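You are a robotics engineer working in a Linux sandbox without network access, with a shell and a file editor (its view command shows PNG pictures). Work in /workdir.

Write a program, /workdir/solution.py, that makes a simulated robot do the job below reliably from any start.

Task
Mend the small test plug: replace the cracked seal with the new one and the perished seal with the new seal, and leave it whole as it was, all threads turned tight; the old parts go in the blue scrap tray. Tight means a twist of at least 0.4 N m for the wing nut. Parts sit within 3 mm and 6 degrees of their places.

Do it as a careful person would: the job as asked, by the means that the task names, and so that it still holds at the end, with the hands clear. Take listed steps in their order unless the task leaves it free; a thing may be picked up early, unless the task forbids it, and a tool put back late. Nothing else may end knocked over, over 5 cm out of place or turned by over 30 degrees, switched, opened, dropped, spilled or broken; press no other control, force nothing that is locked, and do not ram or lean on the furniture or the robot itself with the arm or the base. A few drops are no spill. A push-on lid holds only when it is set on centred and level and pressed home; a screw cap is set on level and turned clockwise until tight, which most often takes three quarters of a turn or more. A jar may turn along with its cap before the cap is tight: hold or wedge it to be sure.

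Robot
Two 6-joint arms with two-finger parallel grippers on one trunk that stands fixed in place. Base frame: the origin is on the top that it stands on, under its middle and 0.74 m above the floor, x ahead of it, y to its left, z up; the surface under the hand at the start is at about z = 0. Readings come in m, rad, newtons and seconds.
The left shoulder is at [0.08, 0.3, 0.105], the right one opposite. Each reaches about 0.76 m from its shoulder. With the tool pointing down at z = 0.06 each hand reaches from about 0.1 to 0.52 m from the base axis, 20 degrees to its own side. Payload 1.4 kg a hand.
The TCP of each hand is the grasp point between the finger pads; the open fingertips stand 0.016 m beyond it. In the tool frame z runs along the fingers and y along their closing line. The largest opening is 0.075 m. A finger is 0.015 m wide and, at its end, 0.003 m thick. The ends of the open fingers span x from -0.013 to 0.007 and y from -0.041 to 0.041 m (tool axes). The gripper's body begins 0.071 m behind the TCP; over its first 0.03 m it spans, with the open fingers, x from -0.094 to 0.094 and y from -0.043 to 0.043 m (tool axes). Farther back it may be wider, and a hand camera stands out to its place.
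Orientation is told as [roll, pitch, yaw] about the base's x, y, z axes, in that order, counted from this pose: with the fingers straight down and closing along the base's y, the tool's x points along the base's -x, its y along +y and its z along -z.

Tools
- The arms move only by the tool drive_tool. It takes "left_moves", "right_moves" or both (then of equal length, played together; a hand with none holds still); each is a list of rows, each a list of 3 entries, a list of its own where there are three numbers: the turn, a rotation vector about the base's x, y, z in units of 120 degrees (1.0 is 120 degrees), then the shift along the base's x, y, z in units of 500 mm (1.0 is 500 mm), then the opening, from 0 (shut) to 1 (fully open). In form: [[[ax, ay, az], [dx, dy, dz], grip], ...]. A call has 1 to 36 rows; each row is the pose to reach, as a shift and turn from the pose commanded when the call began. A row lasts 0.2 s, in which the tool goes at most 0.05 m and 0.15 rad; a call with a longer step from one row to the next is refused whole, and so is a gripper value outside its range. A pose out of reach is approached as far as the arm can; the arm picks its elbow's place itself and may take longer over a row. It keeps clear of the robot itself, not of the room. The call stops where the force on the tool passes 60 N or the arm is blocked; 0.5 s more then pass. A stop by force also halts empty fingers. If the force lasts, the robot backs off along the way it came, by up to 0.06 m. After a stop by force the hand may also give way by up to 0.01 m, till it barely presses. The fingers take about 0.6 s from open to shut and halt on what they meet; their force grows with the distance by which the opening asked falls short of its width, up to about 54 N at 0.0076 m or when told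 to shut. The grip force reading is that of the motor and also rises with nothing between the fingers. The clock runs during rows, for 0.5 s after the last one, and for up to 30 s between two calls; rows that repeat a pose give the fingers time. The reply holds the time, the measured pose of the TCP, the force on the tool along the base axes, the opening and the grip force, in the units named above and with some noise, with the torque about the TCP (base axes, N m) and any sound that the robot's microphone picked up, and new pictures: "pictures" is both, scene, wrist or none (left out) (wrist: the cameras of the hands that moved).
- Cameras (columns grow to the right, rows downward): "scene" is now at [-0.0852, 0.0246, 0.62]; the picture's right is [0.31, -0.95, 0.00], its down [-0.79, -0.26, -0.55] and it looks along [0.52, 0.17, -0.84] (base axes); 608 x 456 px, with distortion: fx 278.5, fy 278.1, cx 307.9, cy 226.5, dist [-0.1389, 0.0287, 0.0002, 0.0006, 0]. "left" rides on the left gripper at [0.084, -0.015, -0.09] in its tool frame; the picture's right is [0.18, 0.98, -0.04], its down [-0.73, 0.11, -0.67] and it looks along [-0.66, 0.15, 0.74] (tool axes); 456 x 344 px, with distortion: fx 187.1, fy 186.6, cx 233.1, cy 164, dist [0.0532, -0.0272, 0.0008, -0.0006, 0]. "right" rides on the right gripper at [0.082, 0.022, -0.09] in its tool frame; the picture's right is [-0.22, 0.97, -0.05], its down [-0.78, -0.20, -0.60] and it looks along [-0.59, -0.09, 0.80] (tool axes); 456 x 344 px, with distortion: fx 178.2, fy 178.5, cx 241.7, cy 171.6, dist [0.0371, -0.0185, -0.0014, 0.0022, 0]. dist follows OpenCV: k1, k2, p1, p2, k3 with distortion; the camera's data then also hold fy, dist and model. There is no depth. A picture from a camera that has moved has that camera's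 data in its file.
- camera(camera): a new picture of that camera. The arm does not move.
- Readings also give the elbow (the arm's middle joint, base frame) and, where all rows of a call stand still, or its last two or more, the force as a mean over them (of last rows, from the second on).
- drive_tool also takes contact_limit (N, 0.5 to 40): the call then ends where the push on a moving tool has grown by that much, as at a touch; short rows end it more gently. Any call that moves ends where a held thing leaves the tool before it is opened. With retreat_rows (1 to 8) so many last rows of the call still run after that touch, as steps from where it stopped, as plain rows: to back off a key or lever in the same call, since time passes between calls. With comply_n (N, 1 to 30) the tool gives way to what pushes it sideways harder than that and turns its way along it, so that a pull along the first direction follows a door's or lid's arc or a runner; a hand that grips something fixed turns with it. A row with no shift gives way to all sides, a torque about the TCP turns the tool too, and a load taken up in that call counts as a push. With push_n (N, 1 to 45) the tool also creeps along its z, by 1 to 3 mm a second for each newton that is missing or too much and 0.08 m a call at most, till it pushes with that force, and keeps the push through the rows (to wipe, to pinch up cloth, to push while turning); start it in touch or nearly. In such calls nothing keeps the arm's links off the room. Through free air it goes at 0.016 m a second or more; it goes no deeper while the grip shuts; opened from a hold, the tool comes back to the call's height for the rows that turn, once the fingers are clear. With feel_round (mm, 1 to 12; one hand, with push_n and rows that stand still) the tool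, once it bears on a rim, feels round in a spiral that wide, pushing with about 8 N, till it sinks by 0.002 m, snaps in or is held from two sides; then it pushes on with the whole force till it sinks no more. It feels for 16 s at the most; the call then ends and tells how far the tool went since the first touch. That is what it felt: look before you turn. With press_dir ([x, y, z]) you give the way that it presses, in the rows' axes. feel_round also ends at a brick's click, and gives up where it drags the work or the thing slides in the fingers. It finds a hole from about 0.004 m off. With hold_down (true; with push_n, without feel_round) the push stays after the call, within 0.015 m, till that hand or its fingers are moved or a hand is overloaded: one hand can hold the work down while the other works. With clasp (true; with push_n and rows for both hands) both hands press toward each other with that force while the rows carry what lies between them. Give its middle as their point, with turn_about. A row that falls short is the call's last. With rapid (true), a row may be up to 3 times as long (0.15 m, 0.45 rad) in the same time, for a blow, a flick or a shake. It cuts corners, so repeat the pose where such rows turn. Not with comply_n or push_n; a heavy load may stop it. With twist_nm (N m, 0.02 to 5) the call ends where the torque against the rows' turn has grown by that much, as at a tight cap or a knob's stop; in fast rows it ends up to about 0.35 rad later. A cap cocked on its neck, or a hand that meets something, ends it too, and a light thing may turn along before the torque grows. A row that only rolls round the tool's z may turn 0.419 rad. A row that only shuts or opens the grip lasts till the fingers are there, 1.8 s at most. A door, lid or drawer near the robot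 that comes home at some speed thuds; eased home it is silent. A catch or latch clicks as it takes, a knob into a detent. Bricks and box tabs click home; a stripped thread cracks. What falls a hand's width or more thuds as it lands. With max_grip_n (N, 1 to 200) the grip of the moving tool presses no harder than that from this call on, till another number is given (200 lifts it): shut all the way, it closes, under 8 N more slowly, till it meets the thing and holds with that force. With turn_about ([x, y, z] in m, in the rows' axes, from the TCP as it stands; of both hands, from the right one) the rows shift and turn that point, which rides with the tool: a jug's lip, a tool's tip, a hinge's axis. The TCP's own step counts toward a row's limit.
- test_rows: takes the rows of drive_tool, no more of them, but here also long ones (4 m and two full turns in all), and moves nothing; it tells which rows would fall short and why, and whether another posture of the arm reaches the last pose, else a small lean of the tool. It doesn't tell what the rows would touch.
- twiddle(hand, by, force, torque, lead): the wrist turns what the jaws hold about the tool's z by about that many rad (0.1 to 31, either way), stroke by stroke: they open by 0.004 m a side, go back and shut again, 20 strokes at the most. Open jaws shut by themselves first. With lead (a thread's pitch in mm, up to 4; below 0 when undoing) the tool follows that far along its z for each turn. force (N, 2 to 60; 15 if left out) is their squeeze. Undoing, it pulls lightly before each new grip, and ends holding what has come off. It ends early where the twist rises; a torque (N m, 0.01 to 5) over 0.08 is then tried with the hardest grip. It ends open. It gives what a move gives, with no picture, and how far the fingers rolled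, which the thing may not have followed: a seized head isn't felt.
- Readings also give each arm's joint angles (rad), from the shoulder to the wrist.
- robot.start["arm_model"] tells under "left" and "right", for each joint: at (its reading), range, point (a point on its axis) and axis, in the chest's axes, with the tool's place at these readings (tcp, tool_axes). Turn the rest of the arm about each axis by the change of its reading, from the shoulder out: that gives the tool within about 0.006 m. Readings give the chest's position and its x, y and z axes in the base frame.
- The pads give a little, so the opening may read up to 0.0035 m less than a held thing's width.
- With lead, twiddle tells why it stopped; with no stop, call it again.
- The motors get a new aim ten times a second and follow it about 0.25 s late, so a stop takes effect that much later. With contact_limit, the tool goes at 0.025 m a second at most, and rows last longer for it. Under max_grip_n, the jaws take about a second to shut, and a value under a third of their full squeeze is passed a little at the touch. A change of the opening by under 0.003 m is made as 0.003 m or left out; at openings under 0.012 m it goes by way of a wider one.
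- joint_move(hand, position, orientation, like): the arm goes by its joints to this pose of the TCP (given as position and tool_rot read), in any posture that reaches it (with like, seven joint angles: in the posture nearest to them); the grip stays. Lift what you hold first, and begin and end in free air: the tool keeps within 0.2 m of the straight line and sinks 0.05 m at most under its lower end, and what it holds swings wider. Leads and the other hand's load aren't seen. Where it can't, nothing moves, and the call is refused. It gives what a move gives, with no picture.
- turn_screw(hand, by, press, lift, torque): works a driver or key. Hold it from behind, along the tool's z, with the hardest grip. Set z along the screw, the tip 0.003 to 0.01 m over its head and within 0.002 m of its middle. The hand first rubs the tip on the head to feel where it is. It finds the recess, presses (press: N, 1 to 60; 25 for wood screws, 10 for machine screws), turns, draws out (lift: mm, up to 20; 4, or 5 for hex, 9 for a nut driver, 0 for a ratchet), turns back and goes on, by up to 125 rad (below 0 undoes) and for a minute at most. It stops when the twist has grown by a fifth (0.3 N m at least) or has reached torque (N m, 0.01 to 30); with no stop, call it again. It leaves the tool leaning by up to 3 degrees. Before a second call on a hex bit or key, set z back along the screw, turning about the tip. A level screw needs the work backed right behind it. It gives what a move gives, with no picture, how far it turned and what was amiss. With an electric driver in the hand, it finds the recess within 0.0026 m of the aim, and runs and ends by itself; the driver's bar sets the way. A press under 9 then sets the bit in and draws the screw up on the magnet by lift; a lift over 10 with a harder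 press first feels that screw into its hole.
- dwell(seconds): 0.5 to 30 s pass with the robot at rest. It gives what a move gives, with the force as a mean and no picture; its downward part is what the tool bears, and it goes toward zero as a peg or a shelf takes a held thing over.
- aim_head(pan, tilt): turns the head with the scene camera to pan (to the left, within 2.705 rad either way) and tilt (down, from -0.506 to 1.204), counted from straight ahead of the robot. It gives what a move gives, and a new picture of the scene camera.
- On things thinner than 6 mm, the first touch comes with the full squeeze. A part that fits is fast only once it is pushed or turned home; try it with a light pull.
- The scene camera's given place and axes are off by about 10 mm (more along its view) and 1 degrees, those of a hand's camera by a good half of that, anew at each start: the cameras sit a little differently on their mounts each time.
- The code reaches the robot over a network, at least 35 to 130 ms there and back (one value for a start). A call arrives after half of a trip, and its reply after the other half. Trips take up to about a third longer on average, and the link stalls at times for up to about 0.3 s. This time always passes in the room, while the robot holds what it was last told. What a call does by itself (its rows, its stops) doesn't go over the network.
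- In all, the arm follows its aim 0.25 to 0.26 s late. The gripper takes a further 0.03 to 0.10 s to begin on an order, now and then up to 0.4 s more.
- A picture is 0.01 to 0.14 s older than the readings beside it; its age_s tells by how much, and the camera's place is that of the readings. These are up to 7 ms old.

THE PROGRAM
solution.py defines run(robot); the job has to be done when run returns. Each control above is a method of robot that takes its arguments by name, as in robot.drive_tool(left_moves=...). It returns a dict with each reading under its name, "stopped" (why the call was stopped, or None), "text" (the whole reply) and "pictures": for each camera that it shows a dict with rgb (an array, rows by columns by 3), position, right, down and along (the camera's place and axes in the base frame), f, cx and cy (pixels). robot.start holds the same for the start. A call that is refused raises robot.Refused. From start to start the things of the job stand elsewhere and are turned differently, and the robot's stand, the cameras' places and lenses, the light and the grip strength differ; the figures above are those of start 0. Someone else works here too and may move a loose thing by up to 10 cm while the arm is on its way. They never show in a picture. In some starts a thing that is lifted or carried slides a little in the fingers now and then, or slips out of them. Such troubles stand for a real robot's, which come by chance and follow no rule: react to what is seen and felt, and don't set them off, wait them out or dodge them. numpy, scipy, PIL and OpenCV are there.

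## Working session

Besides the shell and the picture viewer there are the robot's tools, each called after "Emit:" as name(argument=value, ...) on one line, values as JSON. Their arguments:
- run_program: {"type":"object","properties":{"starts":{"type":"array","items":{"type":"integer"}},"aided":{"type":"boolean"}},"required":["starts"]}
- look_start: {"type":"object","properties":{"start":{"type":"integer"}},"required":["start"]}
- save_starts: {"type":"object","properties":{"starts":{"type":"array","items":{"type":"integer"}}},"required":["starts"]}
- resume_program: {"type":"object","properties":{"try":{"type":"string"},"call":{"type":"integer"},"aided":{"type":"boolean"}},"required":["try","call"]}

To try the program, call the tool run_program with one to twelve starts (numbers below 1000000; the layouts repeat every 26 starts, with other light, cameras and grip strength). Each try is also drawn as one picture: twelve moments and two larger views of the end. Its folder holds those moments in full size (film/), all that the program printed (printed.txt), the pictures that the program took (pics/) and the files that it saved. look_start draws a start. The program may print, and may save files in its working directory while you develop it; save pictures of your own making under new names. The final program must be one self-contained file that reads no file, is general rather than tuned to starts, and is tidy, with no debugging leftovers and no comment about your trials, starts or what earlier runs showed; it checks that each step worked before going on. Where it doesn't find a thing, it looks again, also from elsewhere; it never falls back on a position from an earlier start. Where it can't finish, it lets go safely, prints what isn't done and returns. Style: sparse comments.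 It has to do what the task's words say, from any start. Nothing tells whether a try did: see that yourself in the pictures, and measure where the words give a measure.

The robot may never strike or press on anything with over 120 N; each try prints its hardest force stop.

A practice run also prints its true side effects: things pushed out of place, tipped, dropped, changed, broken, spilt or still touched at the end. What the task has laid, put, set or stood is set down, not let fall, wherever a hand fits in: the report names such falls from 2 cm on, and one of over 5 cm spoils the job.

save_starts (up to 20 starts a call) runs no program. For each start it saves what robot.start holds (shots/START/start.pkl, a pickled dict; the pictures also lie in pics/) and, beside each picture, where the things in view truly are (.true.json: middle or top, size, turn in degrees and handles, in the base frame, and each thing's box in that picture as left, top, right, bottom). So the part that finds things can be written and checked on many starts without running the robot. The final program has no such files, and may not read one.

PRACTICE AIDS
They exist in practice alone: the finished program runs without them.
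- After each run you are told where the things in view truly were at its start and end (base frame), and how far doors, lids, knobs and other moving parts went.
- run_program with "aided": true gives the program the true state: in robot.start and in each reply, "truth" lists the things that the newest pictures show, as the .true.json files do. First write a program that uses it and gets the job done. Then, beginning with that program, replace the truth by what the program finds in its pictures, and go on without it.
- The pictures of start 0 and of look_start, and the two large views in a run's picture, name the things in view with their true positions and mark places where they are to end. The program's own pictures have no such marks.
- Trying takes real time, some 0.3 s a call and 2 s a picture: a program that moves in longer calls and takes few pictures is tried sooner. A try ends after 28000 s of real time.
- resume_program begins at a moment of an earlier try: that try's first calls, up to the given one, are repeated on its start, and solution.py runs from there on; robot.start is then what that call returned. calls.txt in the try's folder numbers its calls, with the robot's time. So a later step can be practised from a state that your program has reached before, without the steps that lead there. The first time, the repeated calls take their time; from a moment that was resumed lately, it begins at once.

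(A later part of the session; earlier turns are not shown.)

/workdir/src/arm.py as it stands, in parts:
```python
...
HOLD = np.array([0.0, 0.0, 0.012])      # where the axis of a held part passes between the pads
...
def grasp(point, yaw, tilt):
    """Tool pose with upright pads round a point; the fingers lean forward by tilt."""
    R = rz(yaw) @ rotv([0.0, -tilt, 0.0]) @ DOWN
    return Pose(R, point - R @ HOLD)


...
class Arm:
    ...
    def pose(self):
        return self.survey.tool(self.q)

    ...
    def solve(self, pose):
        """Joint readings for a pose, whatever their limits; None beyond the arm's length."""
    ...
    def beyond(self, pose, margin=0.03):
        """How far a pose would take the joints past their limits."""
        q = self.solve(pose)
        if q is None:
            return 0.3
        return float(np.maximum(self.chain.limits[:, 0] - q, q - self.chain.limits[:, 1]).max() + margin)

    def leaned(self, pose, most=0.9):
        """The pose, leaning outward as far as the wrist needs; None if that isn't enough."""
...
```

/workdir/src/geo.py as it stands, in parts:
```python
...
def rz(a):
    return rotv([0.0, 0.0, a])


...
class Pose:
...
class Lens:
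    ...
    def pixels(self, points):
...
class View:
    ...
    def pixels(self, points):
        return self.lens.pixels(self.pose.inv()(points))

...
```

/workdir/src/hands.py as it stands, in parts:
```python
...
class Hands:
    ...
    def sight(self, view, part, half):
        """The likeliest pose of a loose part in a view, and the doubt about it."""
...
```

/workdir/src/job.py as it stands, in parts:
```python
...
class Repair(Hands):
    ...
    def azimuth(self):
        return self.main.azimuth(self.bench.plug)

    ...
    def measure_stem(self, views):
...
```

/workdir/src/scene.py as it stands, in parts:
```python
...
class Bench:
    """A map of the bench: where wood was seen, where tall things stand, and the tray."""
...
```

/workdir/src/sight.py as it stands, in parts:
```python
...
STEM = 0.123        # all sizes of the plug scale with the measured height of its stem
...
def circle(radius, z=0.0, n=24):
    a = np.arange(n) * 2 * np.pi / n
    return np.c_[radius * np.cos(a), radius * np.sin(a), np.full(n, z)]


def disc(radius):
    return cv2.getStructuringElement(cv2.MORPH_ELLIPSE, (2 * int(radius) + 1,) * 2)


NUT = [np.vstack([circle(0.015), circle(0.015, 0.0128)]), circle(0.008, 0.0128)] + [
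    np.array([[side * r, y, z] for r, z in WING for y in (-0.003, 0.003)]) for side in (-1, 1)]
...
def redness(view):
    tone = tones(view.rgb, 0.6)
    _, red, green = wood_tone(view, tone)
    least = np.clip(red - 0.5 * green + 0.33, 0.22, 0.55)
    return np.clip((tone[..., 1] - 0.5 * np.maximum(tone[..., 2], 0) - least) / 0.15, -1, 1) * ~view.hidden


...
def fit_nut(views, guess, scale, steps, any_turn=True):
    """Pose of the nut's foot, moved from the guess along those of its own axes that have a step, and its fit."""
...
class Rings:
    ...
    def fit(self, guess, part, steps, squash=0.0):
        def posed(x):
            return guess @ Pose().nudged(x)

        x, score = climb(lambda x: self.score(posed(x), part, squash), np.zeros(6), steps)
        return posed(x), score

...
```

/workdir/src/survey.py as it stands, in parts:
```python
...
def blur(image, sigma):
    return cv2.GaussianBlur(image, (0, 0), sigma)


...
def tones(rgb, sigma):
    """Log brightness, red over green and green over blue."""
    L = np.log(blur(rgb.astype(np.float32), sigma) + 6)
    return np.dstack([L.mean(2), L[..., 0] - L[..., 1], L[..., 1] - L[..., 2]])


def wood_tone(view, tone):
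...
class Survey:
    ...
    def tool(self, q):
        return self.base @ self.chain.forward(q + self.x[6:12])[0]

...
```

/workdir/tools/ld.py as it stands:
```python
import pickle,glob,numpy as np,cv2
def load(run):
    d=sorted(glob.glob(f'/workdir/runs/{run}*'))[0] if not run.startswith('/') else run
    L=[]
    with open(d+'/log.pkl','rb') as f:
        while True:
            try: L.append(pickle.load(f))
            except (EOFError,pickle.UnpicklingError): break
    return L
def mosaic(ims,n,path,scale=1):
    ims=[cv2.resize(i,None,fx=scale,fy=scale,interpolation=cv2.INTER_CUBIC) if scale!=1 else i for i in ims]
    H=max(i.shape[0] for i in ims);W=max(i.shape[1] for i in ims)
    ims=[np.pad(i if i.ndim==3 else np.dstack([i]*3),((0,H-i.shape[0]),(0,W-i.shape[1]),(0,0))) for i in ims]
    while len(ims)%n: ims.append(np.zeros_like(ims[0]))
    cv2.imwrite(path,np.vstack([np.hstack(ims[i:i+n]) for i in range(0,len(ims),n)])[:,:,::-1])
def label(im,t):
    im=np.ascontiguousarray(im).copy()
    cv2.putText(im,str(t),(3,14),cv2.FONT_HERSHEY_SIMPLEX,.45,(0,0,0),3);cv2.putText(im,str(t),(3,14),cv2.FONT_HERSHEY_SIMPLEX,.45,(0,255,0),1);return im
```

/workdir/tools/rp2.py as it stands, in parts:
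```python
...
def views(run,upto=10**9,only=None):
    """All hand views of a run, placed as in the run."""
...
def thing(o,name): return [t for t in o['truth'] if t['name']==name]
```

Emit:
run_program(starts=[1,2,3,4,5,6], aided=true)

```text
start 1: the program ran to its end; ended at 533 s after 341 calls; force stops 0; side effects: none; picture: runs/011_start1/film.png
truly, at the start (base frame, m): new seal middle [0.213, 0.065, 0.007]; yellow spacer middle [0.351, -0.013, 0.082], turned -85.0 degrees; new seal middle [0.264, -0.287, 0.007]; pressure plate middle [0.351, -0.013, 0.106], turned -85.0 degrees; wing nut middle [0.351, -0.013, 0.128], turned -85.0 degrees; cracked seal middle [0.351, -0.013, 0.07]; perished seal middle [0.351, -0.013, 0.094]; blue scrap tray inside top [0.286, 0.266, 0.004], turned -42.0 degrees; blue scrap tray middle [0.286, 0.266, 0.016], turned -42.0 degrees; test plug body middle [0.351, -0.013, 0.081], turned -85.0 degrees; leaflet middle [0.602, 0.013, 0.13], turned -104.0 degrees
truly, at the end (base frame, m): new seal middle [0.213, 0.065, 0.007]; yellow spacer middle [0.35, -0.013, 0.082], turned -73.0 degrees; new seal middle [0.264, -0.287, 0.007]; pressure plate middle [0.351, -0.013, 0.107], turned -49.0 degrees; wing nut middle [0.351, -0.013, 0.143], turned 130.0 degrees; cracked seal middle [0.352, -0.011, 0.07]; perished seal middle [0.352, -0.012, 0.095]; blue scrap tray inside top [0.286, 0.266, 0.004], turned -42.0 degrees; blue scrap tray middle [0.286, 0.266, 0.016], turned -42.0 degrees; test plug body middle [0.351, -0.013, 0.081], turned -84.0 degrees
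Stopped: the wing nut doesn't come off. Not done: lay aside the wing nut, lay aside the pressure plate, scrap the perished seal, lay aside the yellow spacer, scrap the cracked seal, put on the lower new seal, put on the yellow spacer, put on the upper new seal, put on the pressure plate, put on the wing nut, tighten the wing nut.

start 2: the program ran to its end; ended at 562 s after 290 calls; force stops 0; side effects: none; picture: runs/011_start2/film.png
truly, at the start (base frame, m): new seal middle [0.265, 0.261, 0.003]; yellow spacer middle [0.383, 0.119, 0.07], turned -131.0 degrees; new seal middle [0.142, 0.155, 0.003]; pressure plate middle [0.383, 0.119, 0.092], turned -131.0 degrees; wing nut middle [0.383, 0.119, 0.112], turned -131.0 degrees; cracked seal middle [0.383, 0.119, 0.06]; perished seal middle [0.383, 0.119, 0.081]; blue scrap tray inside top [0.617, 0.311, 0.001], turned -125.0 degrees; test plug body middle [0.383, 0.119, 0.07], turned -131.0 degrees; blue scrap tray middle [0.617, 0.311, 0.013], turned -125.0 degrees; leaflet middle [0.554, -0.038, 0.121], turned -127.0 degrees
truly, at the end (base frame, m): new seal middle [0.265, 0.261, 0.003]; yellow spacer middle [0.383, 0.118, 0.071], turned -62.0 degrees; new seal middle [0.142, 0.155, 0.003]; pressure plate middle [0.382, 0.119, 0.093], turned -75.0 degrees; wing nut middle [0.383, 0.118, 0.123], turned -121.0 degrees; cracked seal middle [0.381, 0.12, 0.06]; perished seal middle [0.382, 0.12, 0.082]; blue scrap tray inside top [0.617, 0.311, 0.001], turned -125.0 degrees; test plug body middle [0.383, 0.119, 0.07], turned -130.0 degrees; blue scrap tray middle [0.617, 0.311, 0.013], turned -125.0 degrees; leaflet middle [0.554, -0.038, 0.121], turned -127.0 degrees
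Stopped: the wing nut doesn't come off. Not done: lay aside the wing nut, lay aside the pressure plate, scrap the perished seal, lay aside the yellow spacer, scrap the cracked seal, put on the lower new seal, put on the yellow spacer, put on the upper new seal, put on the pressure plate, put on the wing nut, tighten the wing nut.

start 3: the program ran to its end; ended at 606 s after 322 calls; force stops 0; side effects: none; picture: runs/011_start3/film.png
truly, at the start (base frame, m): new seal middle [0.39, -0.228, 0.005]; yellow spacer middle [0.358, 0.043, 0.078], turned -86.0 degrees; new seal middle [0.436, -0.117, 0.005]; pressure plate middle [0.358, 0.043, 0.101], turned -86.0 degrees; wing nut middle [0.358, 0.043, 0.122], turned -86.0 degrees; cracked seal middle [0.358, 0.043, 0.066]; perished seal middle [0.358, 0.043, 0.089]; blue scrap tray inside top [0.264, 0.313, 0.003], turned -92.0 degrees; blue scrap tray middle [0.264, 0.313, 0.014], turned -92.0 degrees; test plug body middle [0.358, 0.043, 0.077], turned -86.0 degrees; leaflet middle [0.637, -0.024, 0.129], turned -83.0 degrees
truly, at the end (base frame, m): new seal middle [0.39, -0.228, 0.005]; yellow spacer middle [0.357, 0.042, 0.078], turned -87.0 degrees; new seal middle [0.436, -0.117, 0.005]; pressure plate middle [0.357, 0.043, 0.102], turned -82.0 degrees; wing nut middle [0.357, 0.043, 0.136], turned -133.0 degrees; cracked seal middle [0.357, 0.043, 0.066]; perished seal middle [0.356, 0.042, 0.09]; blue scrap tray inside top [0.264, 0.313, 0.003], turned -92.0 degrees; blue scrap tray middle [0.264, 0.313, 0.014], turned -92.0 degrees; test plug body middle [0.357, 0.043, 0.077], turned -86.0 degrees
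Stopped: the wing nut doesn't come off. Not done: lay aside the wing nut, lay aside the pressure plate, scrap the perished seal, lay aside the yellow spacer, scrap the cracked seal, put on the lower new seal, put on the yellow spacer, put on the upper new seal, put on the pressure plate, put on the wing nut, tighten the wing nut.

start 4: the program ran to its end; ended at 599 s after 335 calls; force stops 0; side effects: none; picture: runs/011_start4/film.png
truly, at the start (base frame, m): new seal middle [0.463, 0.063, -0.004]; yellow spacer middle [0.385, 0.042, 0.063], turned -96.0 degrees; new seal middle [0.176, -0.215, -0.004]; pressure plate middle [0.385, 0.042, 0.085], turned -96.0 degrees; wing nut middle [0.385, 0.042, 0.104], turned -96.0 degrees; cracked seal middle [0.385, 0.042, 0.053]; perished seal middle [0.385, 0.042, 0.074]; blue scrap tray inside top [0.361, 0.349, -0.006], turned -99.0 degrees; blue scrap tray middle [0.361, 0.349, 0.006], turned -99.0 degrees; test plug body middle [0.385, 0.042, 0.063], turned -96.0 degrees; leaflet middle [0.663, -0.017, 0.134], turned -96.0 degrees
truly, at the end (base frame, m): new seal middle [0.463, 0.063, -0.004]; yellow spacer middle [0.385, 0.042, 0.064], turned -21.0 degrees; new seal middle [0.176, -0.215, -0.004]; pressure plate middle [0.385, 0.041, 0.085], turned -51.0 degrees; wing nut middle [0.384, 0.041, 0.115], turned -132.0 degrees; cracked seal middle [0.384, 0.043, 0.053]; perished seal middle [0.383, 0.042, 0.075]; blue scrap tray inside top [0.361, 0.349, -0.006], turned -99.0 degrees; blue scrap tray middle [0.361, 0.349, 0.006], turned -99.0 degrees; test plug body middle [0.385, 0.042, 0.063], turned -95.0 degrees
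Stopped: the wing nut doesn't come off. Not done: lay aside the wing nut, lay aside the pressure plate, scrap the perished seal, lay aside the yellow spacer, scrap the cracked seal, put on the lower new seal, put on the yellow spacer, put on the upper new seal, put on the pressure plate, put on the wing nut, tighten the wing nut.

start 5: the program ran to its end; ended at 558 s after 277 calls; force stops 0; side effects: none; picture: runs/011_start5/film.png
truly, at the start (base frame, m): new seal middle [0.222, 0.022, 0.002]; yellow spacer middle [0.36, 0.186, 0.07], turned -140.0 degrees; new seal middle [0.453, 0.094, 0.002]; pressure plate middle [0.36, 0.186, 0.091], turned -140.0 degrees; wing nut middle [0.36, 0.186, 0.111], turned -140.0 degrees; cracked seal middle [0.36, 0.186, 0.059]; perished seal middle [0.36, 0.186, 0.08]; blue scrap tray inside top [0.509, 0.336, 0.0], turned -139.0 degrees; test plug body middle [0.36, 0.186, 0.069], turned -140.0 degrees; blue scrap tray middle [0.509, 0.336, 0.012], turned -139.0 degrees; leaflet middle [0.609, 0.014, 0.132], turned -142.0 degrees
truly, at the end (base frame, m): new seal middle [0.222, 0.022, 0.002]; yellow spacer middle [0.36, 0.186, 0.07], turned -73.0 degrees; new seal middle [0.453, 0.094, 0.002]; pressure plate middle [0.36, 0.186, 0.092], turned -72.0 degrees; wing nut middle [0.36, 0.185, 0.121], turned -112.0 degrees; cracked seal middle [0.359, 0.187, 0.059]; perished seal middle [0.359, 0.187, 0.081]; blue scrap tray inside top [0.509, 0.336, 0.0], turned -139.0 degrees; test plug body middle [0.36, 0.186, 0.069], turned -140.0 degrees; blue scrap tray middle [0.509, 0.336, 0.012], turned -139.0 degrees
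Stopped: the wing nut doesn't come off. Not done: lay aside the wing nut, lay aside the pressure plate, scrap the perished seal, lay aside the yellow spacer, scrap the cracked seal, put on the lower new seal, put on the yellow spacer, put on the upper new seal, put on the pressure plate, put on the wing nut, tighten the wing nut.

start 6: the program ran to its end; ended at 588 s after 302 calls; force stops 0; side effects: none; picture: runs/011_start6/film.png
truly, at the start (base frame, m): new seal middle [0.265, 0.181, 0.004]; yellow spacer middle [0.37, 0.166, 0.073], turned -128.0 degrees; new seal middle [0.308, -0.103, 0.004]; pressure plate middle [0.37, 0.166, 0.095], turned -129.0 degrees; wing nut middle [0.37, 0.166, 0.115], turned -129.0 degrees; cracked seal middle [0.37, 0.167, 0.062]; perished seal middle [0.37, 0.167, 0.084]; blue scrap tray inside top [0.447, 0.388, 0.002], turned -98.0 degrees; test plug body middle [0.37, 0.166, 0.072], turned -129.0 degrees; blue scrap tray middle [0.447, 0.388, 0.012], turned -98.0 degrees; leaflet middle [0.621, 0.066, 0.129], turned -134.0 degrees
truly, at the end (base frame, m): new seal middle [0.265, 0.181, 0.004]; yellow spacer middle [0.37, 0.167, 0.073], turned -82.0 degrees; new seal middle [0.308, -0.103, 0.004]; pressure plate middle [0.37, 0.167, 0.095], turned -86.0 degrees; wing nut middle [0.37, 0.166, 0.128], turned -114.0 degrees; cracked seal middle [0.369, 0.168, 0.062]; perished seal middle [0.37, 0.168, 0.084]; test plug body middle [0.37, 0.166, 0.072], turned -127.0 degrees; blue scrap tray middle [0.447, 0.388, 0.012], turned -98.0 degrees; leaflet middle [0.621, 0.066, 0.129], turned -134.0 degrees
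Stopped: the wing nut doesn't come off. Not done: lay aside the wing nut, lay aside the pressure plate, scrap the perished seal, lay aside the yellow spacer, scrap the cracked seal, put on the lower new seal, put on the yellow spacer, put on the upper new seal, put on the pressure plate, put on the wing nut, tighten the wing nut.
```

```bash
cd /workdir; for s in 1 2; do grep -v sight runs/011_start$s/trace.txt | cut -c1-170 | awk 'NR<6 || NR%2==0'; done; for s in 3 4 5 6; do grep -E "stock" runs/011_start$s/trace.txt; grep "  nut" runs/011_start$s/trace.txt | sed -n '2p;$p'; done; grep "  nut" runs/010_start0/trace.txt | sed -n '2p;17,20p'
```

```text
34 survey right [ 0.3  -0.18  0.  ] [-4.21  3.76 -3.73  0.09 -0.25  0.26  0.    0.35  0.12 -0.45 -0.19 -1.49 -1.89 -0.2  -0.87] [0, 256, 370, 311, 285, 352, 272, 428, 454
34 stem (array([ 0.35, -0.01,  0.13]), 5.658531489590278) [350.3  -13.44 110.94] 0.679
34 stock right 1.056 0.2 [-1.5000000000000022, 1.5000000000000022] [285.02 272.25   0.  ]
34 STEP lay_aside wing nut
40    nut [ 0.28  0.58 -0.75] 48.06 0.589 [([0.351, -0.013, 0.128], -85.0, 0)]
46    nut [ 0.51 -0.11 -1.13] 50.245 0.609 [([0.351, -0.013, 0.128], -85.0, 0)]
67    nut [-0.13  0.06 -0.59] 82.405 0.484 [([0.35, -0.013, 0.13], 128.0, 0)]
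90    nut [-0.4  -0.25  0.41] 84.876 0.502 [([0.35, -0.014, 0.131], -49.0, 0)]
109    nut [0.09 0.37 1.72] 73.559 0.538 [([0.351, -0.013, 0.132], 120.0, 0)]
135    nut [0.22 0.53 2.72] 83.801 0.53 [([0.351, -0.013, 0.133], -50.0, 0)]
155    nut [0.22 0.27 3.92] 85.019 0.609 [([0.35, -0.013, 0.134], 132.0, 0)]
180    nut [-0.06  0.11  4.98] 87.597 0.634 [([0.35, -0.013, 0.135], -48.0, 0)]
199    nut [0.33 0.38 5.69] -89.408 0.658 [([0.351, -0.013, 0.136], 136.0, 0)]
223    nut [0.44 0.34 7.12] 83.3 0.683 [([0.351, -0.013, 0.138], 129.0, 0)]
249    nut [0.21 0.52 8.95] 86.308 0.661 [([0.35, -0.013, 0.139], -48.0, 0)]
269    nut [ 0.75  1.11 10.52] 88.314 0.606 [([0.351, -0.013, 0.14], 135.0, 0)]
290    nut [ 0.05  0.95 11.96] 83.443 0.614 [([0.351, -0.013, 0.142], 129.0, 0)]
315    nut [-0.06  0.67 13.66] 84.589 0.555 [([0.35, -0.013, 0.143], -49.0, 0)]
338    nut [ 0.35  1.21 13.09] 82.798 0.599 [([0.351, -0.013, 0.143], 130.0, 0)]
34 survey left [0.18 0.06 0.  ] [-2.41  3.81  3.86 -0.25 -0.25  0.23  0.    0.64 -0.02  2.08  0.73  0.64 -1.33  0.02 -0.96] [0, 227, 326, 277, 234, 344, 372, 294, 361] 2
34 stem (array([0.37, 0.12, 0.12]), 5.880112974127557) [374.47 120.91  98.12] 0.482
34 stock left 0.949 0.04 [-2.0500000000000003, 2.1] [611.3  314.64   0.  ]
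34 STEP lay_aside wing nut
39    nut [ 0.    0.   -2.14] 78.071 0.693 [([0.383, 0.119, 0.112], -131.0, 0)]
44    nut [ 0.04  0.05 -1.5 ] 77.355 0.714 [([0.383, 0.119, 0.112], -131.0, 0)]
64    nut [-0.26  0.55 -0.06] 89.746 0.531 [([0.383, 0.119, 0.114], -121.0, 0)]
81    nut [-0.38  0.86  1.79] 88.528 0.612 [([0.383, 0.119, 0.116], -121.0, 0)]
102    nut [-0.2   0.57  3.69] 87.382 0.624 [([0.383, 0.119, 0.117], -122.0, 0)]
120    nut [0.1  0.66 5.11] 88.815 0.678 [([0.383, 0.119, 0.119], -122.0, 0)]
138    nut [-0.07  0.62  6.77] 88.708 0.657 [([0.383, 0.119, 0.121], -122.0, 0)]
160    nut [0.13 0.54 8.06] 89.531 0.65 [([0.383, 0.119, 0.123], -121.0, 0)]
179    nut [0.2  0.46 8.21] 89.531 0.595 [([0.383, 0.119, 0.123], -122.0, 0)]
196    nut [0.25 0.43 8.37] 88.672 0.649 [([0.383, 0.119, 0.123], -121.0, 0)]
216    nut [0.14 0.5  8.02] -89.388 0.619 [([0.383, 0.118, 0.123], -120.0, 0)]
234    nut [-0.17  0.71  7.8 ] -89.889 0.658 [([0.383, 0.119, 0.123], -120.0, 0)]
251    nut [-0.24  0.69  8.07] -89.71 0.586 [([0.383, 0.119, 0.123], -120.0, 0)]
270    nut [0.27 0.92 7.97] 89.889 0.631 [([0.383, 0.118, 0.123], -120.0, 0)]
287    nut [-0.03 -0.05  7.87] -88.815 0.619 [([0.383, 0.118, 0.123], -121.0, 0)]
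34 stock left 1.025 0.16 [-2.1, 2.0500000000000003] [274.82 313.1    0.  ]
43    nut [ 0.3  -0.61 -0.1 ] -44.264 0.758 [([0.358, 0.043, 0.122], -86.0, 0)]
319    nut [0.1  0.91 9.67] 89.173 0.692 [([0.357, 0.043, 0.136], -133.0, 0)]
34 stock left 0.945 0.12 [-2.1, 2.0000000000000004] [357.96 352.65   0.  ]
44    nut [ 0.73 -0.51 -0.38] -54.901 0.544 [([0.385, 0.042, 0.104], -96.0, 0)]
332    nut [0.03 0.84 6.23] 87.382 0.368 [([0.384, 0.041, 0.115], -132.0, 0)]
34 stock left 0.949 0.0 [-2.1, 2.1] [506.63 331.05   0.  ]
42    nut [ 0.02  0.02 -0.88] 60.165 0.824 [([0.36, 0.186, 0.111], -140.0, 0)]
274    nut [-0.08 -0.03  7.13] 89.066 0.888 [([0.36, 0.185, 0.121], -112.0, 0)]
34 stock left 0.964 0.04 [-2.1, 2.1] [443.69 385.91   0.  ]
47    nut [ 0.33  0.38 -1.  ] 73.057 0.638 [([0.37, 0.166, 0.115], -129.0, 0)]
299    nut [0.6  1.37 8.43] -89.766 0.413 [([0.37, 0.166, 0.128], -114.0, 0)]
44    nut [ 0.04 -0.05 -1.25] 71.625 0.634 [([0.318, 0.148, 0.127], -139.0, 0)]
180    nut [ 0.04  0.12 12.49] 89.531 0.897 [([0.318, 0.148, 0.142], 59.0, 0)]
191    nut [-0.47 -0.17 13.41] -39.0 0.893 [([0.317, 0.148, 0.142], 110.0, 0)]
526    nut [ 0.12  0.05 12.68] -37.496 0.895 [([0.318, 0.148, 0.141], 111.0, 0)]
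530    nut [ 0.21  0.15 12.56] -37.46 0.918 [([0.318, 0.148, 0.141], 111.0, 0)]
```

```bash
cd /workdir && cat > /tmp/b.py <<'EOF'
import sys;sys.path.insert(0,'/workdir/tools')
from rp2 import *
ims=[]
for s,ns in ((3,(43,319)),(4,(44,332)),(6,(47,299)),(2,(44,287))):
    L,S,V=views(f'011_start{s}',only=ns)
    if s==3: print({h:L[0][2]['arm_model'][h]['range'] for h in ('left','right')})
    for n in ns:
        v=V[n];c=v.pixels(v.tool(HOLD)).astype(int)
        cr=lambda im: cv2.resize(im[c[1]-55:c[1]+55,c[0]-70:c[0]+70],None,fx=3,fy=3,interpolation=cv2.INTER_CUBIC)
        ims+=[label(cr(v.rgb),f'{s}:{n} {v.agreed}'),cr(((redness(v)+1)*127).astype(np.uint8))]
mosaic(ims,4,'/workdir/view/a.png')
L=load('011_start1');print(L[0][2]['arm_model']['right']['range'])
EOF
python /tmp/b.py
```

```text
{'left': [[-2.58309, 3.01942], [-1.53589, 2.05949], [0.0, 0.0], [0.03491, 3.05433], [-1.53589, 1.53589], [0.03491, 3.10669], [-2.05949, 2.05949]], 'right': [[-2.58309, 3.01942], [-1.53589, 2.05949], [0.0, 0.0], [0.03491, 3.05433], [-1.53589, 1.53589], [0.03491, 3.10669], [-2.05949, 2.05949]]}
[[-2.58309, 3.01942], [-1.53589, 2.05949], [0.0, 0.0], [0.03491, 3.05433], [-1.53589, 1.53589], [0.03491, 3.10669], [-2.05949, 2.05949]]
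```

View /workdir/view/a.png

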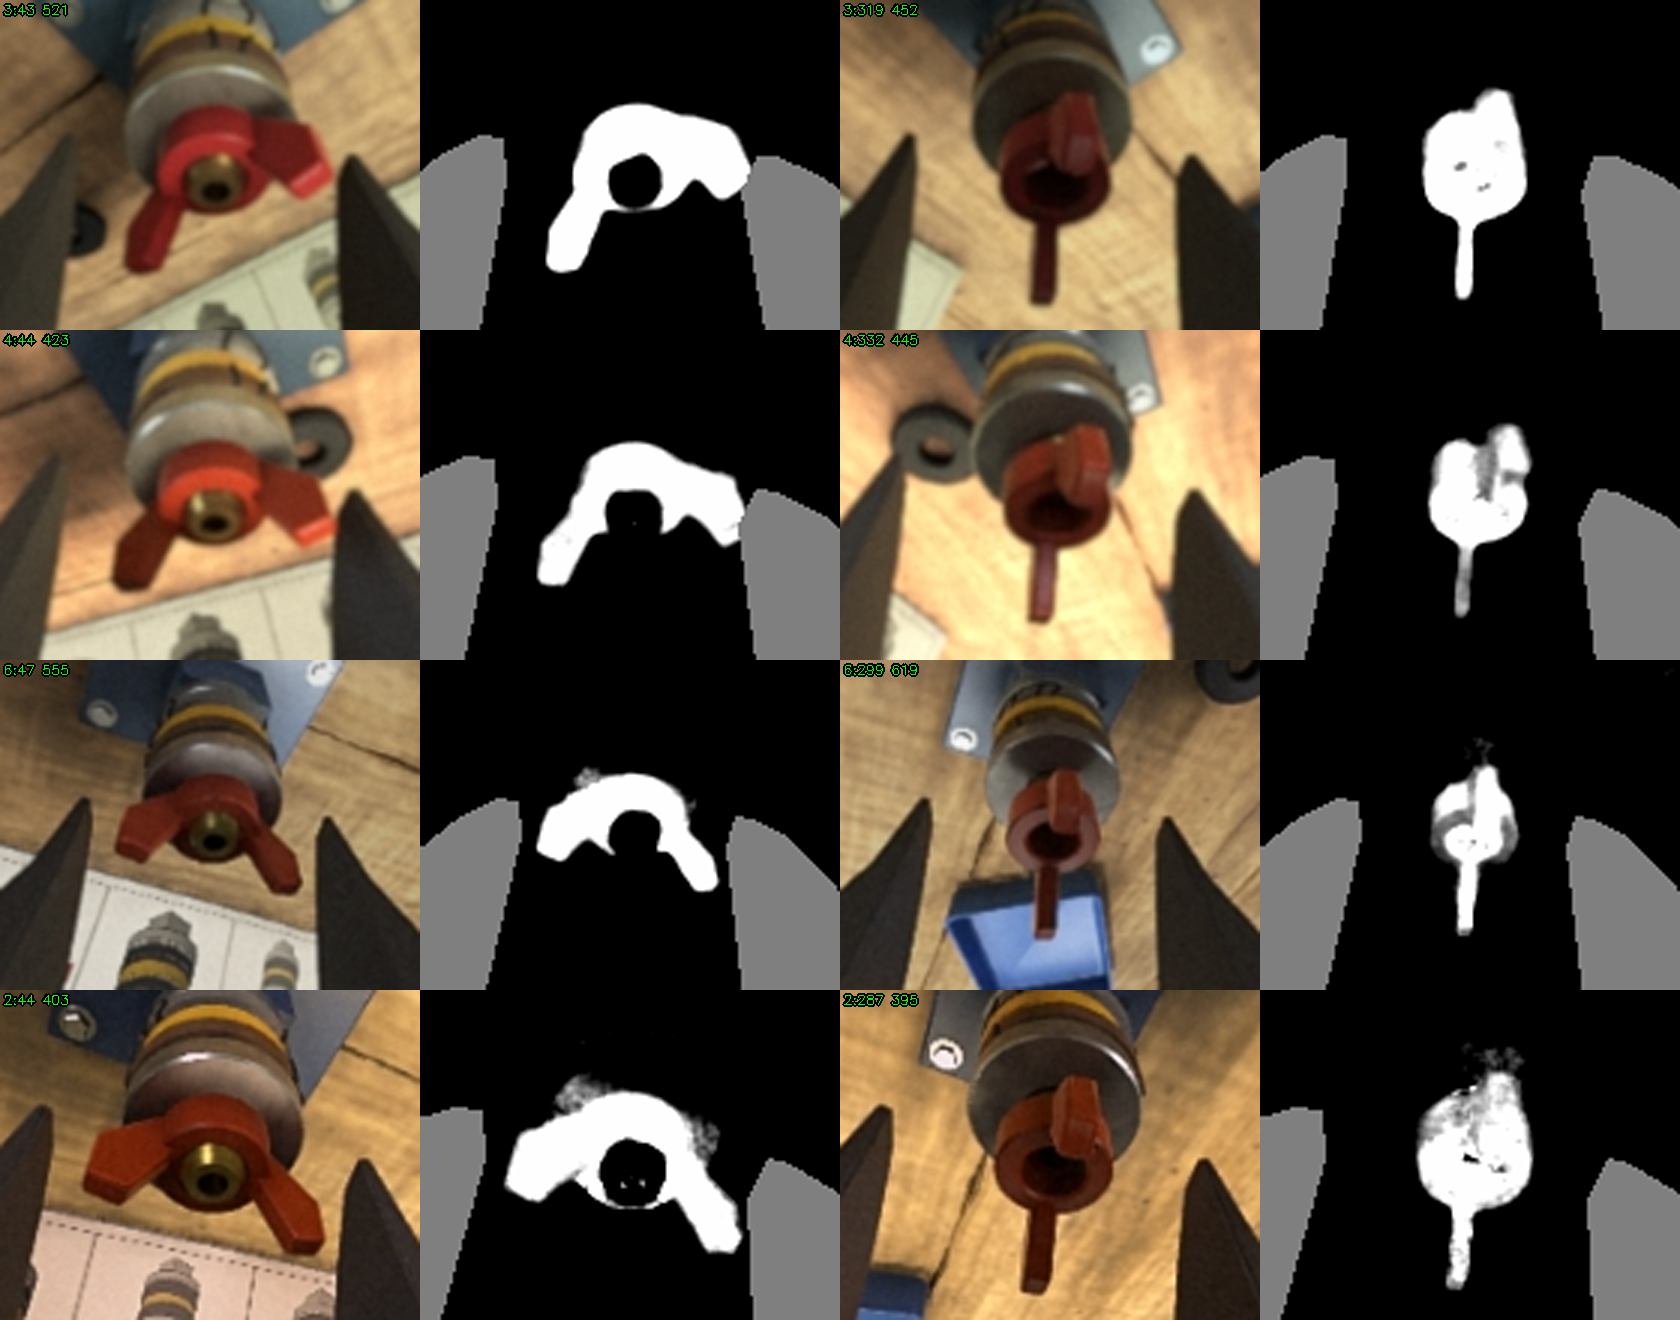

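```bash
cd /workdir && cat >> tools/rp2.py <<'EOF'
def stem_of(S,V,L):
    R=Repair.__new__(Repair);R.bench=Bench();h=[v.h for v in V.values() if v.h!='scene'][0]
    R.bench.plug=np.r_[thing(L[0][2],'wing nut')[0]['centre'][:2],STEM]
    return R.measure_stem(S[h].views[-6:]),h
def crop(v,c,polys=(),w=70,h=55,k=3,im=None):
    c=np.round(c).astype(int);im=np.pad(v.rgb if im is None else im,((200,200),(200,200),(0,0)))
    im=cv2.resize(im[c[1]-h+200:c[1]+h+200,c[0]-w+200:c[0]+w+200],None,fx=k,fy=k,interpolation=cv2.INTER_CUBIC)
    for P,col in polys:
        px=((v.pixels(P)-c+[w,h]+.5)*k-.5)*16
        cv2.polylines(im,[cv2.convexHull(px.astype(np.int32))],True,col,1,cv2.LINE_AA,4)
    return im
EOF
cat > /tmp/b.py <<'EOF'
import sys;sys.path.insert(0,'/workdir/tools')
from rp2 import *
ims=[]
for s,ns in ((3,(43,319)),(4,(44,332)),(6,(47,299)),(2,(44,287))):
    L,S,V=views(f'011_start{s}',only=ns);top,h=stem_of(S,V,L);sc=top[2]/STEM
    bz=thing(L[0][2],'leaflet')[0]['foot_top_z'][0]
    print(s,top*1e3,bz,[(t['name'],t.get('size'),t.get('foot_top_z')) for t in L[0][2]['truth'] if t['name'] in('wing nut','test plug body')])
    for n in ns:
        v=V[n];t=thing(v.o,'wing nut')[0];z=t['foot_top_z'][0]-bz
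        P=Pose(rz(np.radians(t['yaw'])),np.r_[top[:2],z]);F,fit=fit_nut([v],P,sc,[0,0,.002,0,0,.1])
        G,fit2=fit_nut([v],Pose(F.R,P.p),sc,[.002,.002,0,0,0,.1],False)
        print('  ',n,z,F.p[2].round(4),fit.round(2),(G.p-P.p)*1e3,(v.tool.p-S[h].tool(v.q).p)*1e3,t['centre'],(v.pose.p-P.p)*1e3)
        ims+=[crop(v,v.pixels(v.tool(HOLD)),[(X(x*sc),col) for x in NUT]+[(np.r_[top[:2],0]+circle(.0248*sc,.1049*sc),(0,255,255))]) for X,col in ((P,(0,255,0)),(F,(255,255,0)))]
mosaic(ims,4,'/workdir/view/a.png')
EOF
python /tmp/b.py
```

```text
stem (array([0.36, 0.04, 0.13]), 5.637028775729707) [362.64  40.   106.56] 0.7936801367298284
3 [362.43  39.97 126.03] -0.001 [('wing nut', [0.059, 0.031, 0.033], [0.106, 0.139]), ('test plug body', [0.051, 0.05, 0.095], [0.029, 0.124])]
   43 0.107 0.1074 0.75 [ 0.56 -0.71  0.  ] [-0.2  -0.07 -0.9 ] [0.358, 0.043, 0.122] [-71.44  40.41 100.33]
   319 0.121 0.1171 0.67 [-1.   -1.12  0.  ] [-0.33 -0.54 -0.32] [0.357, 0.043, 0.136] [-39.38 -66.98 102.79]
stem (array([0.38, 0.04, 0.12]), 5.39835953882149) [380.91  41.98  96.56] 0.2519642642134579
4 [379.92  43.96 116.22] -0.01 [('wing nut', [0.055, 0.028, 0.03], [0.089, 0.12]), ('test plug body', [0.047, 0.046, 0.088], [0.019, 0.107])]
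   44 0.09899999999999999 0.0981 0.52 [ 0.47 -0.3   0.  ] [-0.76 -0.59 -0.65] [0.385, 0.042, 0.104] [-67.92  31.95  87.86]
   332 0.11 0.1055 0.34 [-1.59 -1.28  0.  ] [-0.08 -0.66 -1.06] [0.384, 0.041, 0.115] [-31.2  -65.69  87.95]
stem (array([0.37, 0.16, 0.12]), 5.81622320275803) [366.69 165.11  99.69] 0.42817748439079784
6 [366.08 164.99 118.56] -0.002 [('wing nut', [0.056, 0.029, 0.031], [0.099, 0.131]), ('test plug body', [0.049, 0.047, 0.09], [0.027, 0.117])]
   47 0.101 0.0999 0.63 [-0.62  0.82  0.  ] [ 0.13 -0.51  0.09] [0.37, 0.166, 0.115] [-83.47  23.87 109.13]
   299 0.114 0.109 0.4 [-0.2  -1.69  0.  ] [ 0.72 -0.11  0.79] [0.37, 0.166, 0.128] [-23.44 -84.   104.11]
stem (array([0.37, 0.12, 0.12]), 5.880112974127557) [374.47 120.91  98.12] 0.4817784001730522
2 [374.78 121.38 116.75] -0.003 [('wing nut', [0.055, 0.029, 0.03], [0.096, 0.127]), ('test plug body', [0.048, 0.046, 0.088], [0.025, 0.114])]
   44 0.099 0.0979 0.71 [-0.29  0.43  0.  ] [-0.25 -0.41 -0.14] [0.383, 0.119, 0.112] [-71.81  26.24 104.63]
   287 0.111 0.1074 0.62 [-0.78 -1.71  0.  ] [1.06 0.11 0.03] [0.383, 0.118, 0.123] [-25.33 -73.28 102.11]
```

View /workdir/view/a.png

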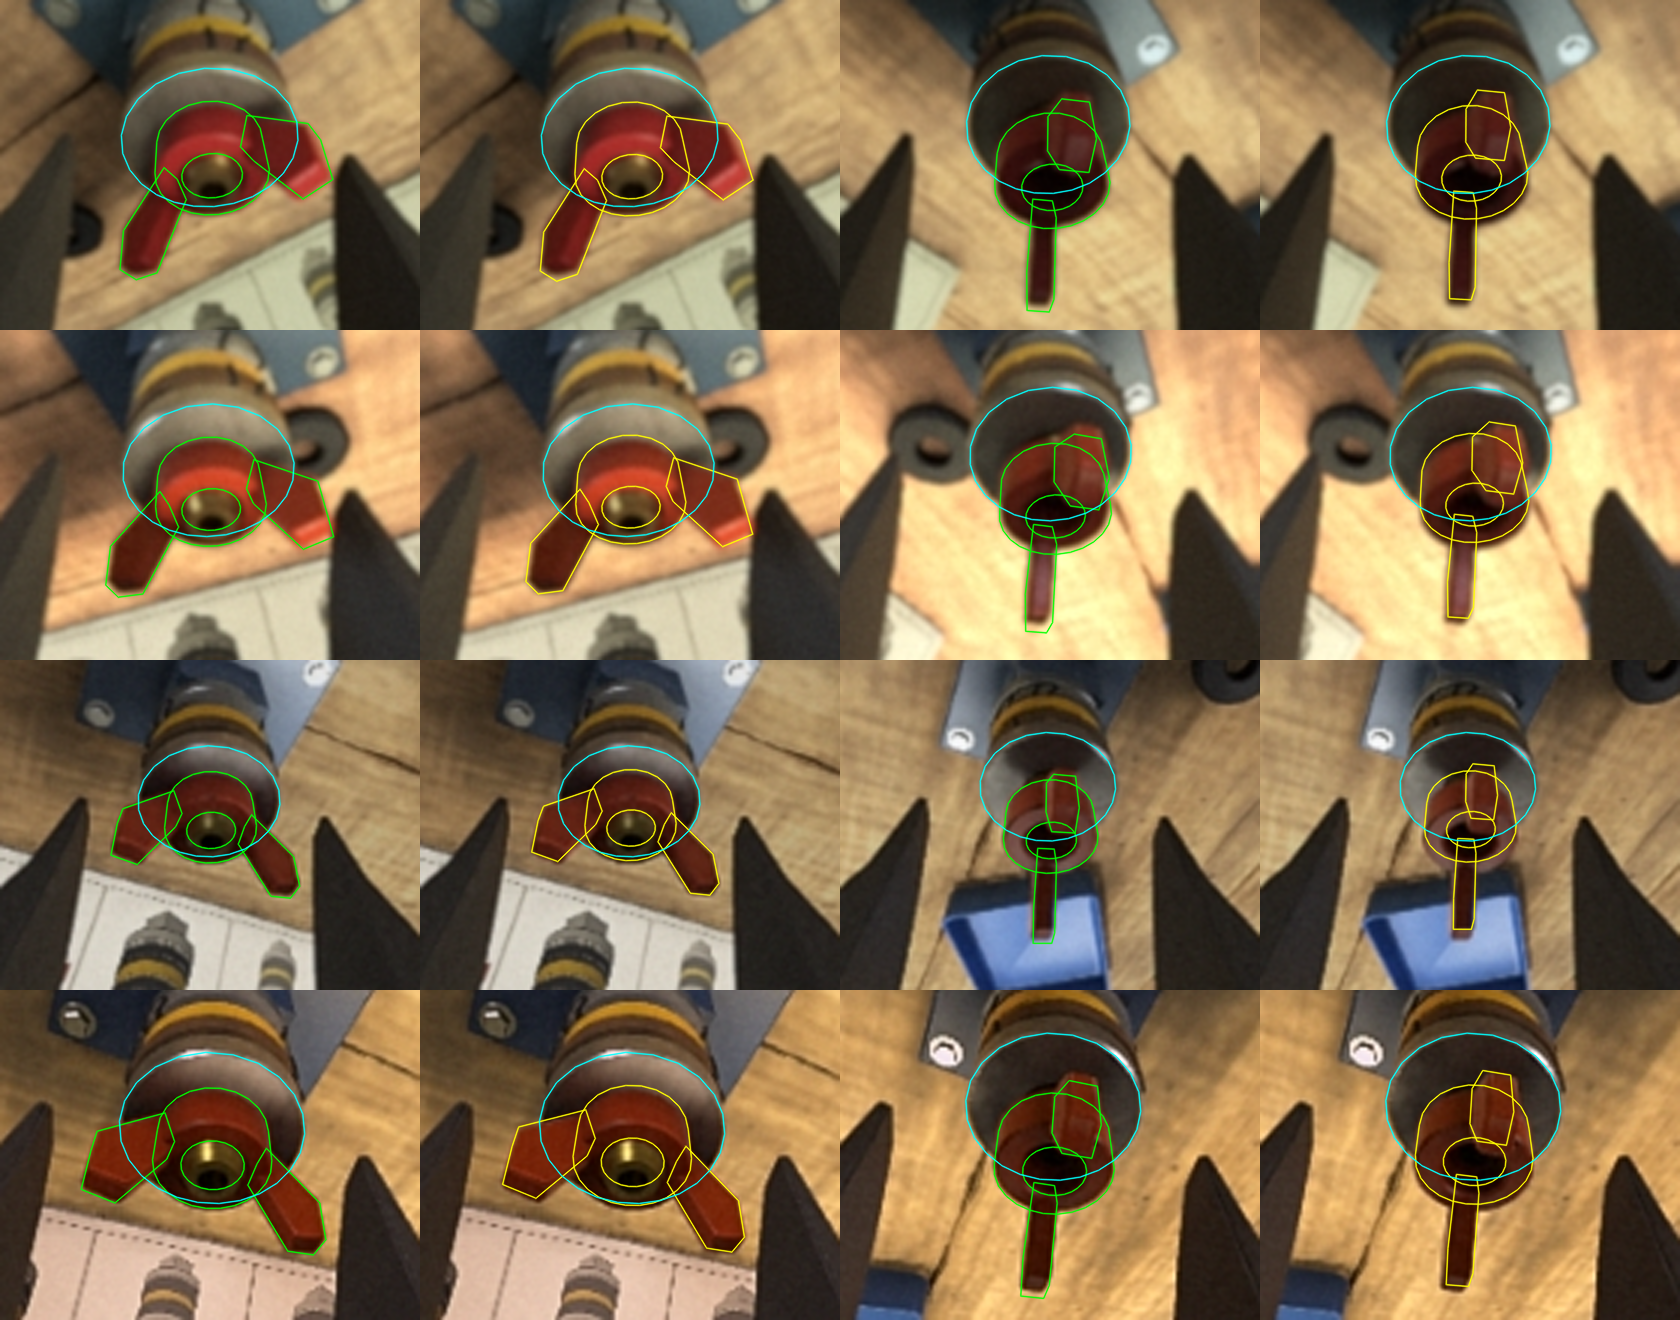

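```bash
cd /workdir && cat > /tmp/c.py <<'EOF'
import sys;sys.path.insert(0,'/workdir/tools')
from rp2 import *
import pickle,re
D=[]
for run in ['010_start0']+[f'011_start{s}' for s in range(1,7)]:
    ns=[int(l.split()[0]) for l in open(f'/workdir/runs/{run}/trace.txt') if '   nut' in l]
    ns=ns[:2]+ns[2::4]
    L,S,V=views(run,only=ns);top,h=stem_of(S,V,L);bz=thing(L[0][2],'leaflet')[0]['foot_top_z'][0]
    out=[]
    for n in ns:
        v=V[n];t=thing(v.o,'wing nut')[0];v.o=None;v.grain=None
        out.append((n,v,t['foot_top_z'][0]-bz,np.radians(t['yaw'])))
    D.append((run,top,out))
pickle.dump(D,open('/tmp/nuts.pkl','wb'))
EOF
python /tmp/c.py >/dev/null; cat > /tmp/b.py <<'EOF'
import sys;sys.path.insert(0,'/workdir/tools')
from rp2 import *
import pickle,sight
old=sight.redness
def new(view):
    sure=old(view)>0
    _, red, green = wood_tone(view, tones(view.rgb,.6))
    R,G,B=blur(view.rgb.astype(np.float32),.5).transpose(2,0,1)
    k=np.clip((np.exp(red)-1)/max(1-np.exp(-green),.1),0,1.0)
    excess=R-G-k*(G-B)
    wood=np.exp(red)-1-k*(1-np.exp(-green))
    excess=excess-max(wood,0)*G
    level=cv2.dilate(excess*sure,disc(2))
    floor=.4*cv2.dilate(level,disc(12))
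    return np.where(level>0,np.clip(4*excess/np.maximum(np.maximum(level,floor),1)-1.6,-1,1),-1)*~view.hidden
ims=[]
for run,top,out in pickle.load(open('/tmp/nuts.pkl','rb')):
    for f in (old,new):
        sight.redness=f;r=[fit_nut([v],Pose(rz(yaw),np.r_[top[:2],z]),top[2]/STEM,[0,0,.002,0,0,.1]) for n,v,z,yaw in out]
        print(run,np.array([(F.p[2]-o[2])*1e3 for (F,_),o in zip(r,out)]).round(1),round(min(x[1] for x in r),2))
    for i in (1,5,-1):
        v=out[i][1];ims.append(crop(v,v.pixels(top),im=np.dstack([((new(v)+1)*127).astype(np.uint8)]*3),k=2,w=60))
mosaic(ims,7,'/workdir/view/a.png')
EOF
python /tmp/b.py
```

```text
010_start0 [-1.1 -1.  -1.4 -2.  -2.1 -1.9 -1.1 -0.9 -0.9 -0.8 -1.3] 0.85
010_start0 [-0.4 -0.5 -0.1 -0.4 -0.5 -0.4 -0.6 -0.9 -1.1 -0.8 -0.3] 0.86
011_start1 [-0.9 -1.4 -2.4 -2.5 -2.3 -3.3 -2.4 -2.3 -1.4] 0.48
011_start1 [-0.8 -0.8 -1.3 -0.6 -0.6 -1.3 -0.9 -0.6 -0.3] 0.75
011_start2 [-1.6 -1.1 -1.6 -1.4 -3.  -3.5 -3.1 -3.5 -3.8] 0.47
011_start2 [-0.1  0.  -0.1  0.  -1.1 -2.1 -1.6 -1.5 -1.8] 0.8
011_start3 [ 0.6  0.4 -3.  -2.8 -3.  -2.8 -3.3 -3.8 -3.6] 0.57
011_start3 [ 0.8  0.4 -1.9 -1.8 -2.4 -2.3 -2.8 -2.8 -2.8] 0.69
011_start4 [-0.8 -0.9 -2.8 -2.8 -4.  -4.  -4.1 -4.1 -4. ] 0.23
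011_start4 [-0.8 -0.3 -2.4 -2.6 -3.4 -3.3 -3.3 -3.6 -3.4] 0.61
011_start5 [-1.3 -1.3 -1.1 -2.1 -2.  -3.  -3.  -3.  -3.4] 0.76
011_start5 [-0.4 -0.5 -0.6 -0.9 -0.3 -1.9 -1.6 -1.8 -2.5] 0.87
011_start6 [-2.1 -1.1 -3.8 -3.5 -4.5 -5.1 -7.  -5.5 -6. ] 0.11
011_start6 [-1.  -1.  -2.6 -2.9 -2.6 -2.5 -3.5 -3.  -3.5] 0.42
```

```bash
cd /workdir && cat > /tmp/b.py <<'EOF'
import sys;sys.path.insert(0,'/workdir/tools')
from rp2 import *
for run in ('011_start1','011_start5'):
    L,S,V=views(run,34);top,h=stem_of(S,V,L)
    A=Arm.__new__(Arm);A.chain=S[h].chain;A.survey=S[h];az=A.azimuth(top)
    print(A.chain.limits.T,A.chain.axes)
    for roll in (0,1.5,1.6,1.8,2.0,2.14,-1.6,-2.14):
        P=grasp(top,az+roll,0);Q=A.leaned(P,.4)
        print(roll,A.solve(P),A.beyond(P),Q and A.solve(Q))
EOF
python /tmp/b.py
```

```text
stem (array([ 0.35, -0.01,  0.13]), 5.658531489590278) [350.3  -13.44 110.94] 0.6789067682258475
[[-2.58 -1.54  0.03 -1.54  0.03 -2.06]
 [ 3.02  2.06  3.05  1.54  3.11  2.06]] [[ 0.    0.    1.  ]
 [-0.01  1.    0.  ]
 [-0.01  1.    0.  ]
 [-0.01  1.    0.  ]
 [-1.   -0.01  0.03]
 [-0.03  0.01 -1.  ]]
0 [0.77 0.93 0.39 1.83 1.56 0.02] 0.32773322275082295 [0.77 0.59 0.97 1.42 1.56 0.02]
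1.5 [ 0.88  0.6   0.96  1.58  1.56 -1.38] 0.07757201929848787 [ 0.88  0.54  1.06  1.5   1.56 -1.38]
1.6 [0.88 0.58 1.   1.57 1.56 4.81] 2.776735192931336 None
1.8 [0.88 0.53 1.07 1.54 1.56 4.61] 2.575985159615784 None
2.0 [0.87 0.49 1.14 1.52 1.56 4.4 ] 2.370789170718944 None
2.14 [0.86 0.46 1.17 1.51 1.56 4.25] 2.2245096590882403 None
-1.6 [ 0.66  0.58  1.    1.57  1.56 -4.77] 2.744654518472611 None
-2.14 [ 0.67  0.47  1.17  1.51  1.56 -4.22] 2.1938374312689968 None
stem (array([0.35, 0.18, 0.12]), 5.697554273451496) [351.04 183.63  98.75] 0.5977555963750527
[[-2.58 -1.54  0.03 -1.54  0.03 -2.06]
 [ 3.02  2.06  3.05  1.54  3.11  2.06]] [[ 0.    0.   -1.  ]
 [ 0.01  1.    0.  ]
 [ 0.01  1.    0.  ]
 [ 0.01  1.    0.  ]
 [ 1.   -0.01 -0.02]
 [ 0.02  0.01  1.  ]]
0 [0.38 0.34 1.42 1.35 1.59 0.02] -0.15147076026808984 [0.38 0.34 1.42 1.35 1.59 0.02]
1.5 [0.24 0.19 1.61 1.31 1.6  1.39] -0.19164514673258395 [0.24 0.19 1.61 1.31 1.6  1.39]
1.6 [0.24 0.18 1.63 1.31 1.6  1.48] -0.19472079164767078 [0.24 0.18 1.63 1.31 1.6  1.48]
1.8 [0.24 0.14 1.67 1.31 1.6  1.68] -0.20003414315000193 [0.24 0.14 1.67 1.31 1.6  1.68]
2.0 [0.25 0.11 1.7  1.3  1.6  1.89] -0.14008953136909355 [0.25 0.11 1.7  1.3  1.6  1.89]
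2.14 [0.25 0.09 1.73 1.3  1.6  2.04] 0.00727261918856989 [ 0.25 -0.01  1.84  1.18  1.58  2.03]
-1.6 [ 0.52  0.17  1.63  1.31  1.59 -1.44] -0.19463925030633236 [ 0.52  0.17  1.63  1.31  1.59 -1.44]
-2.14 [ 0.5   0.09  1.73  1.3   1.59 -1.99] -0.03677378686389601 [ 0.5   0.09  1.73  1.3   1.59 -1.99]
```

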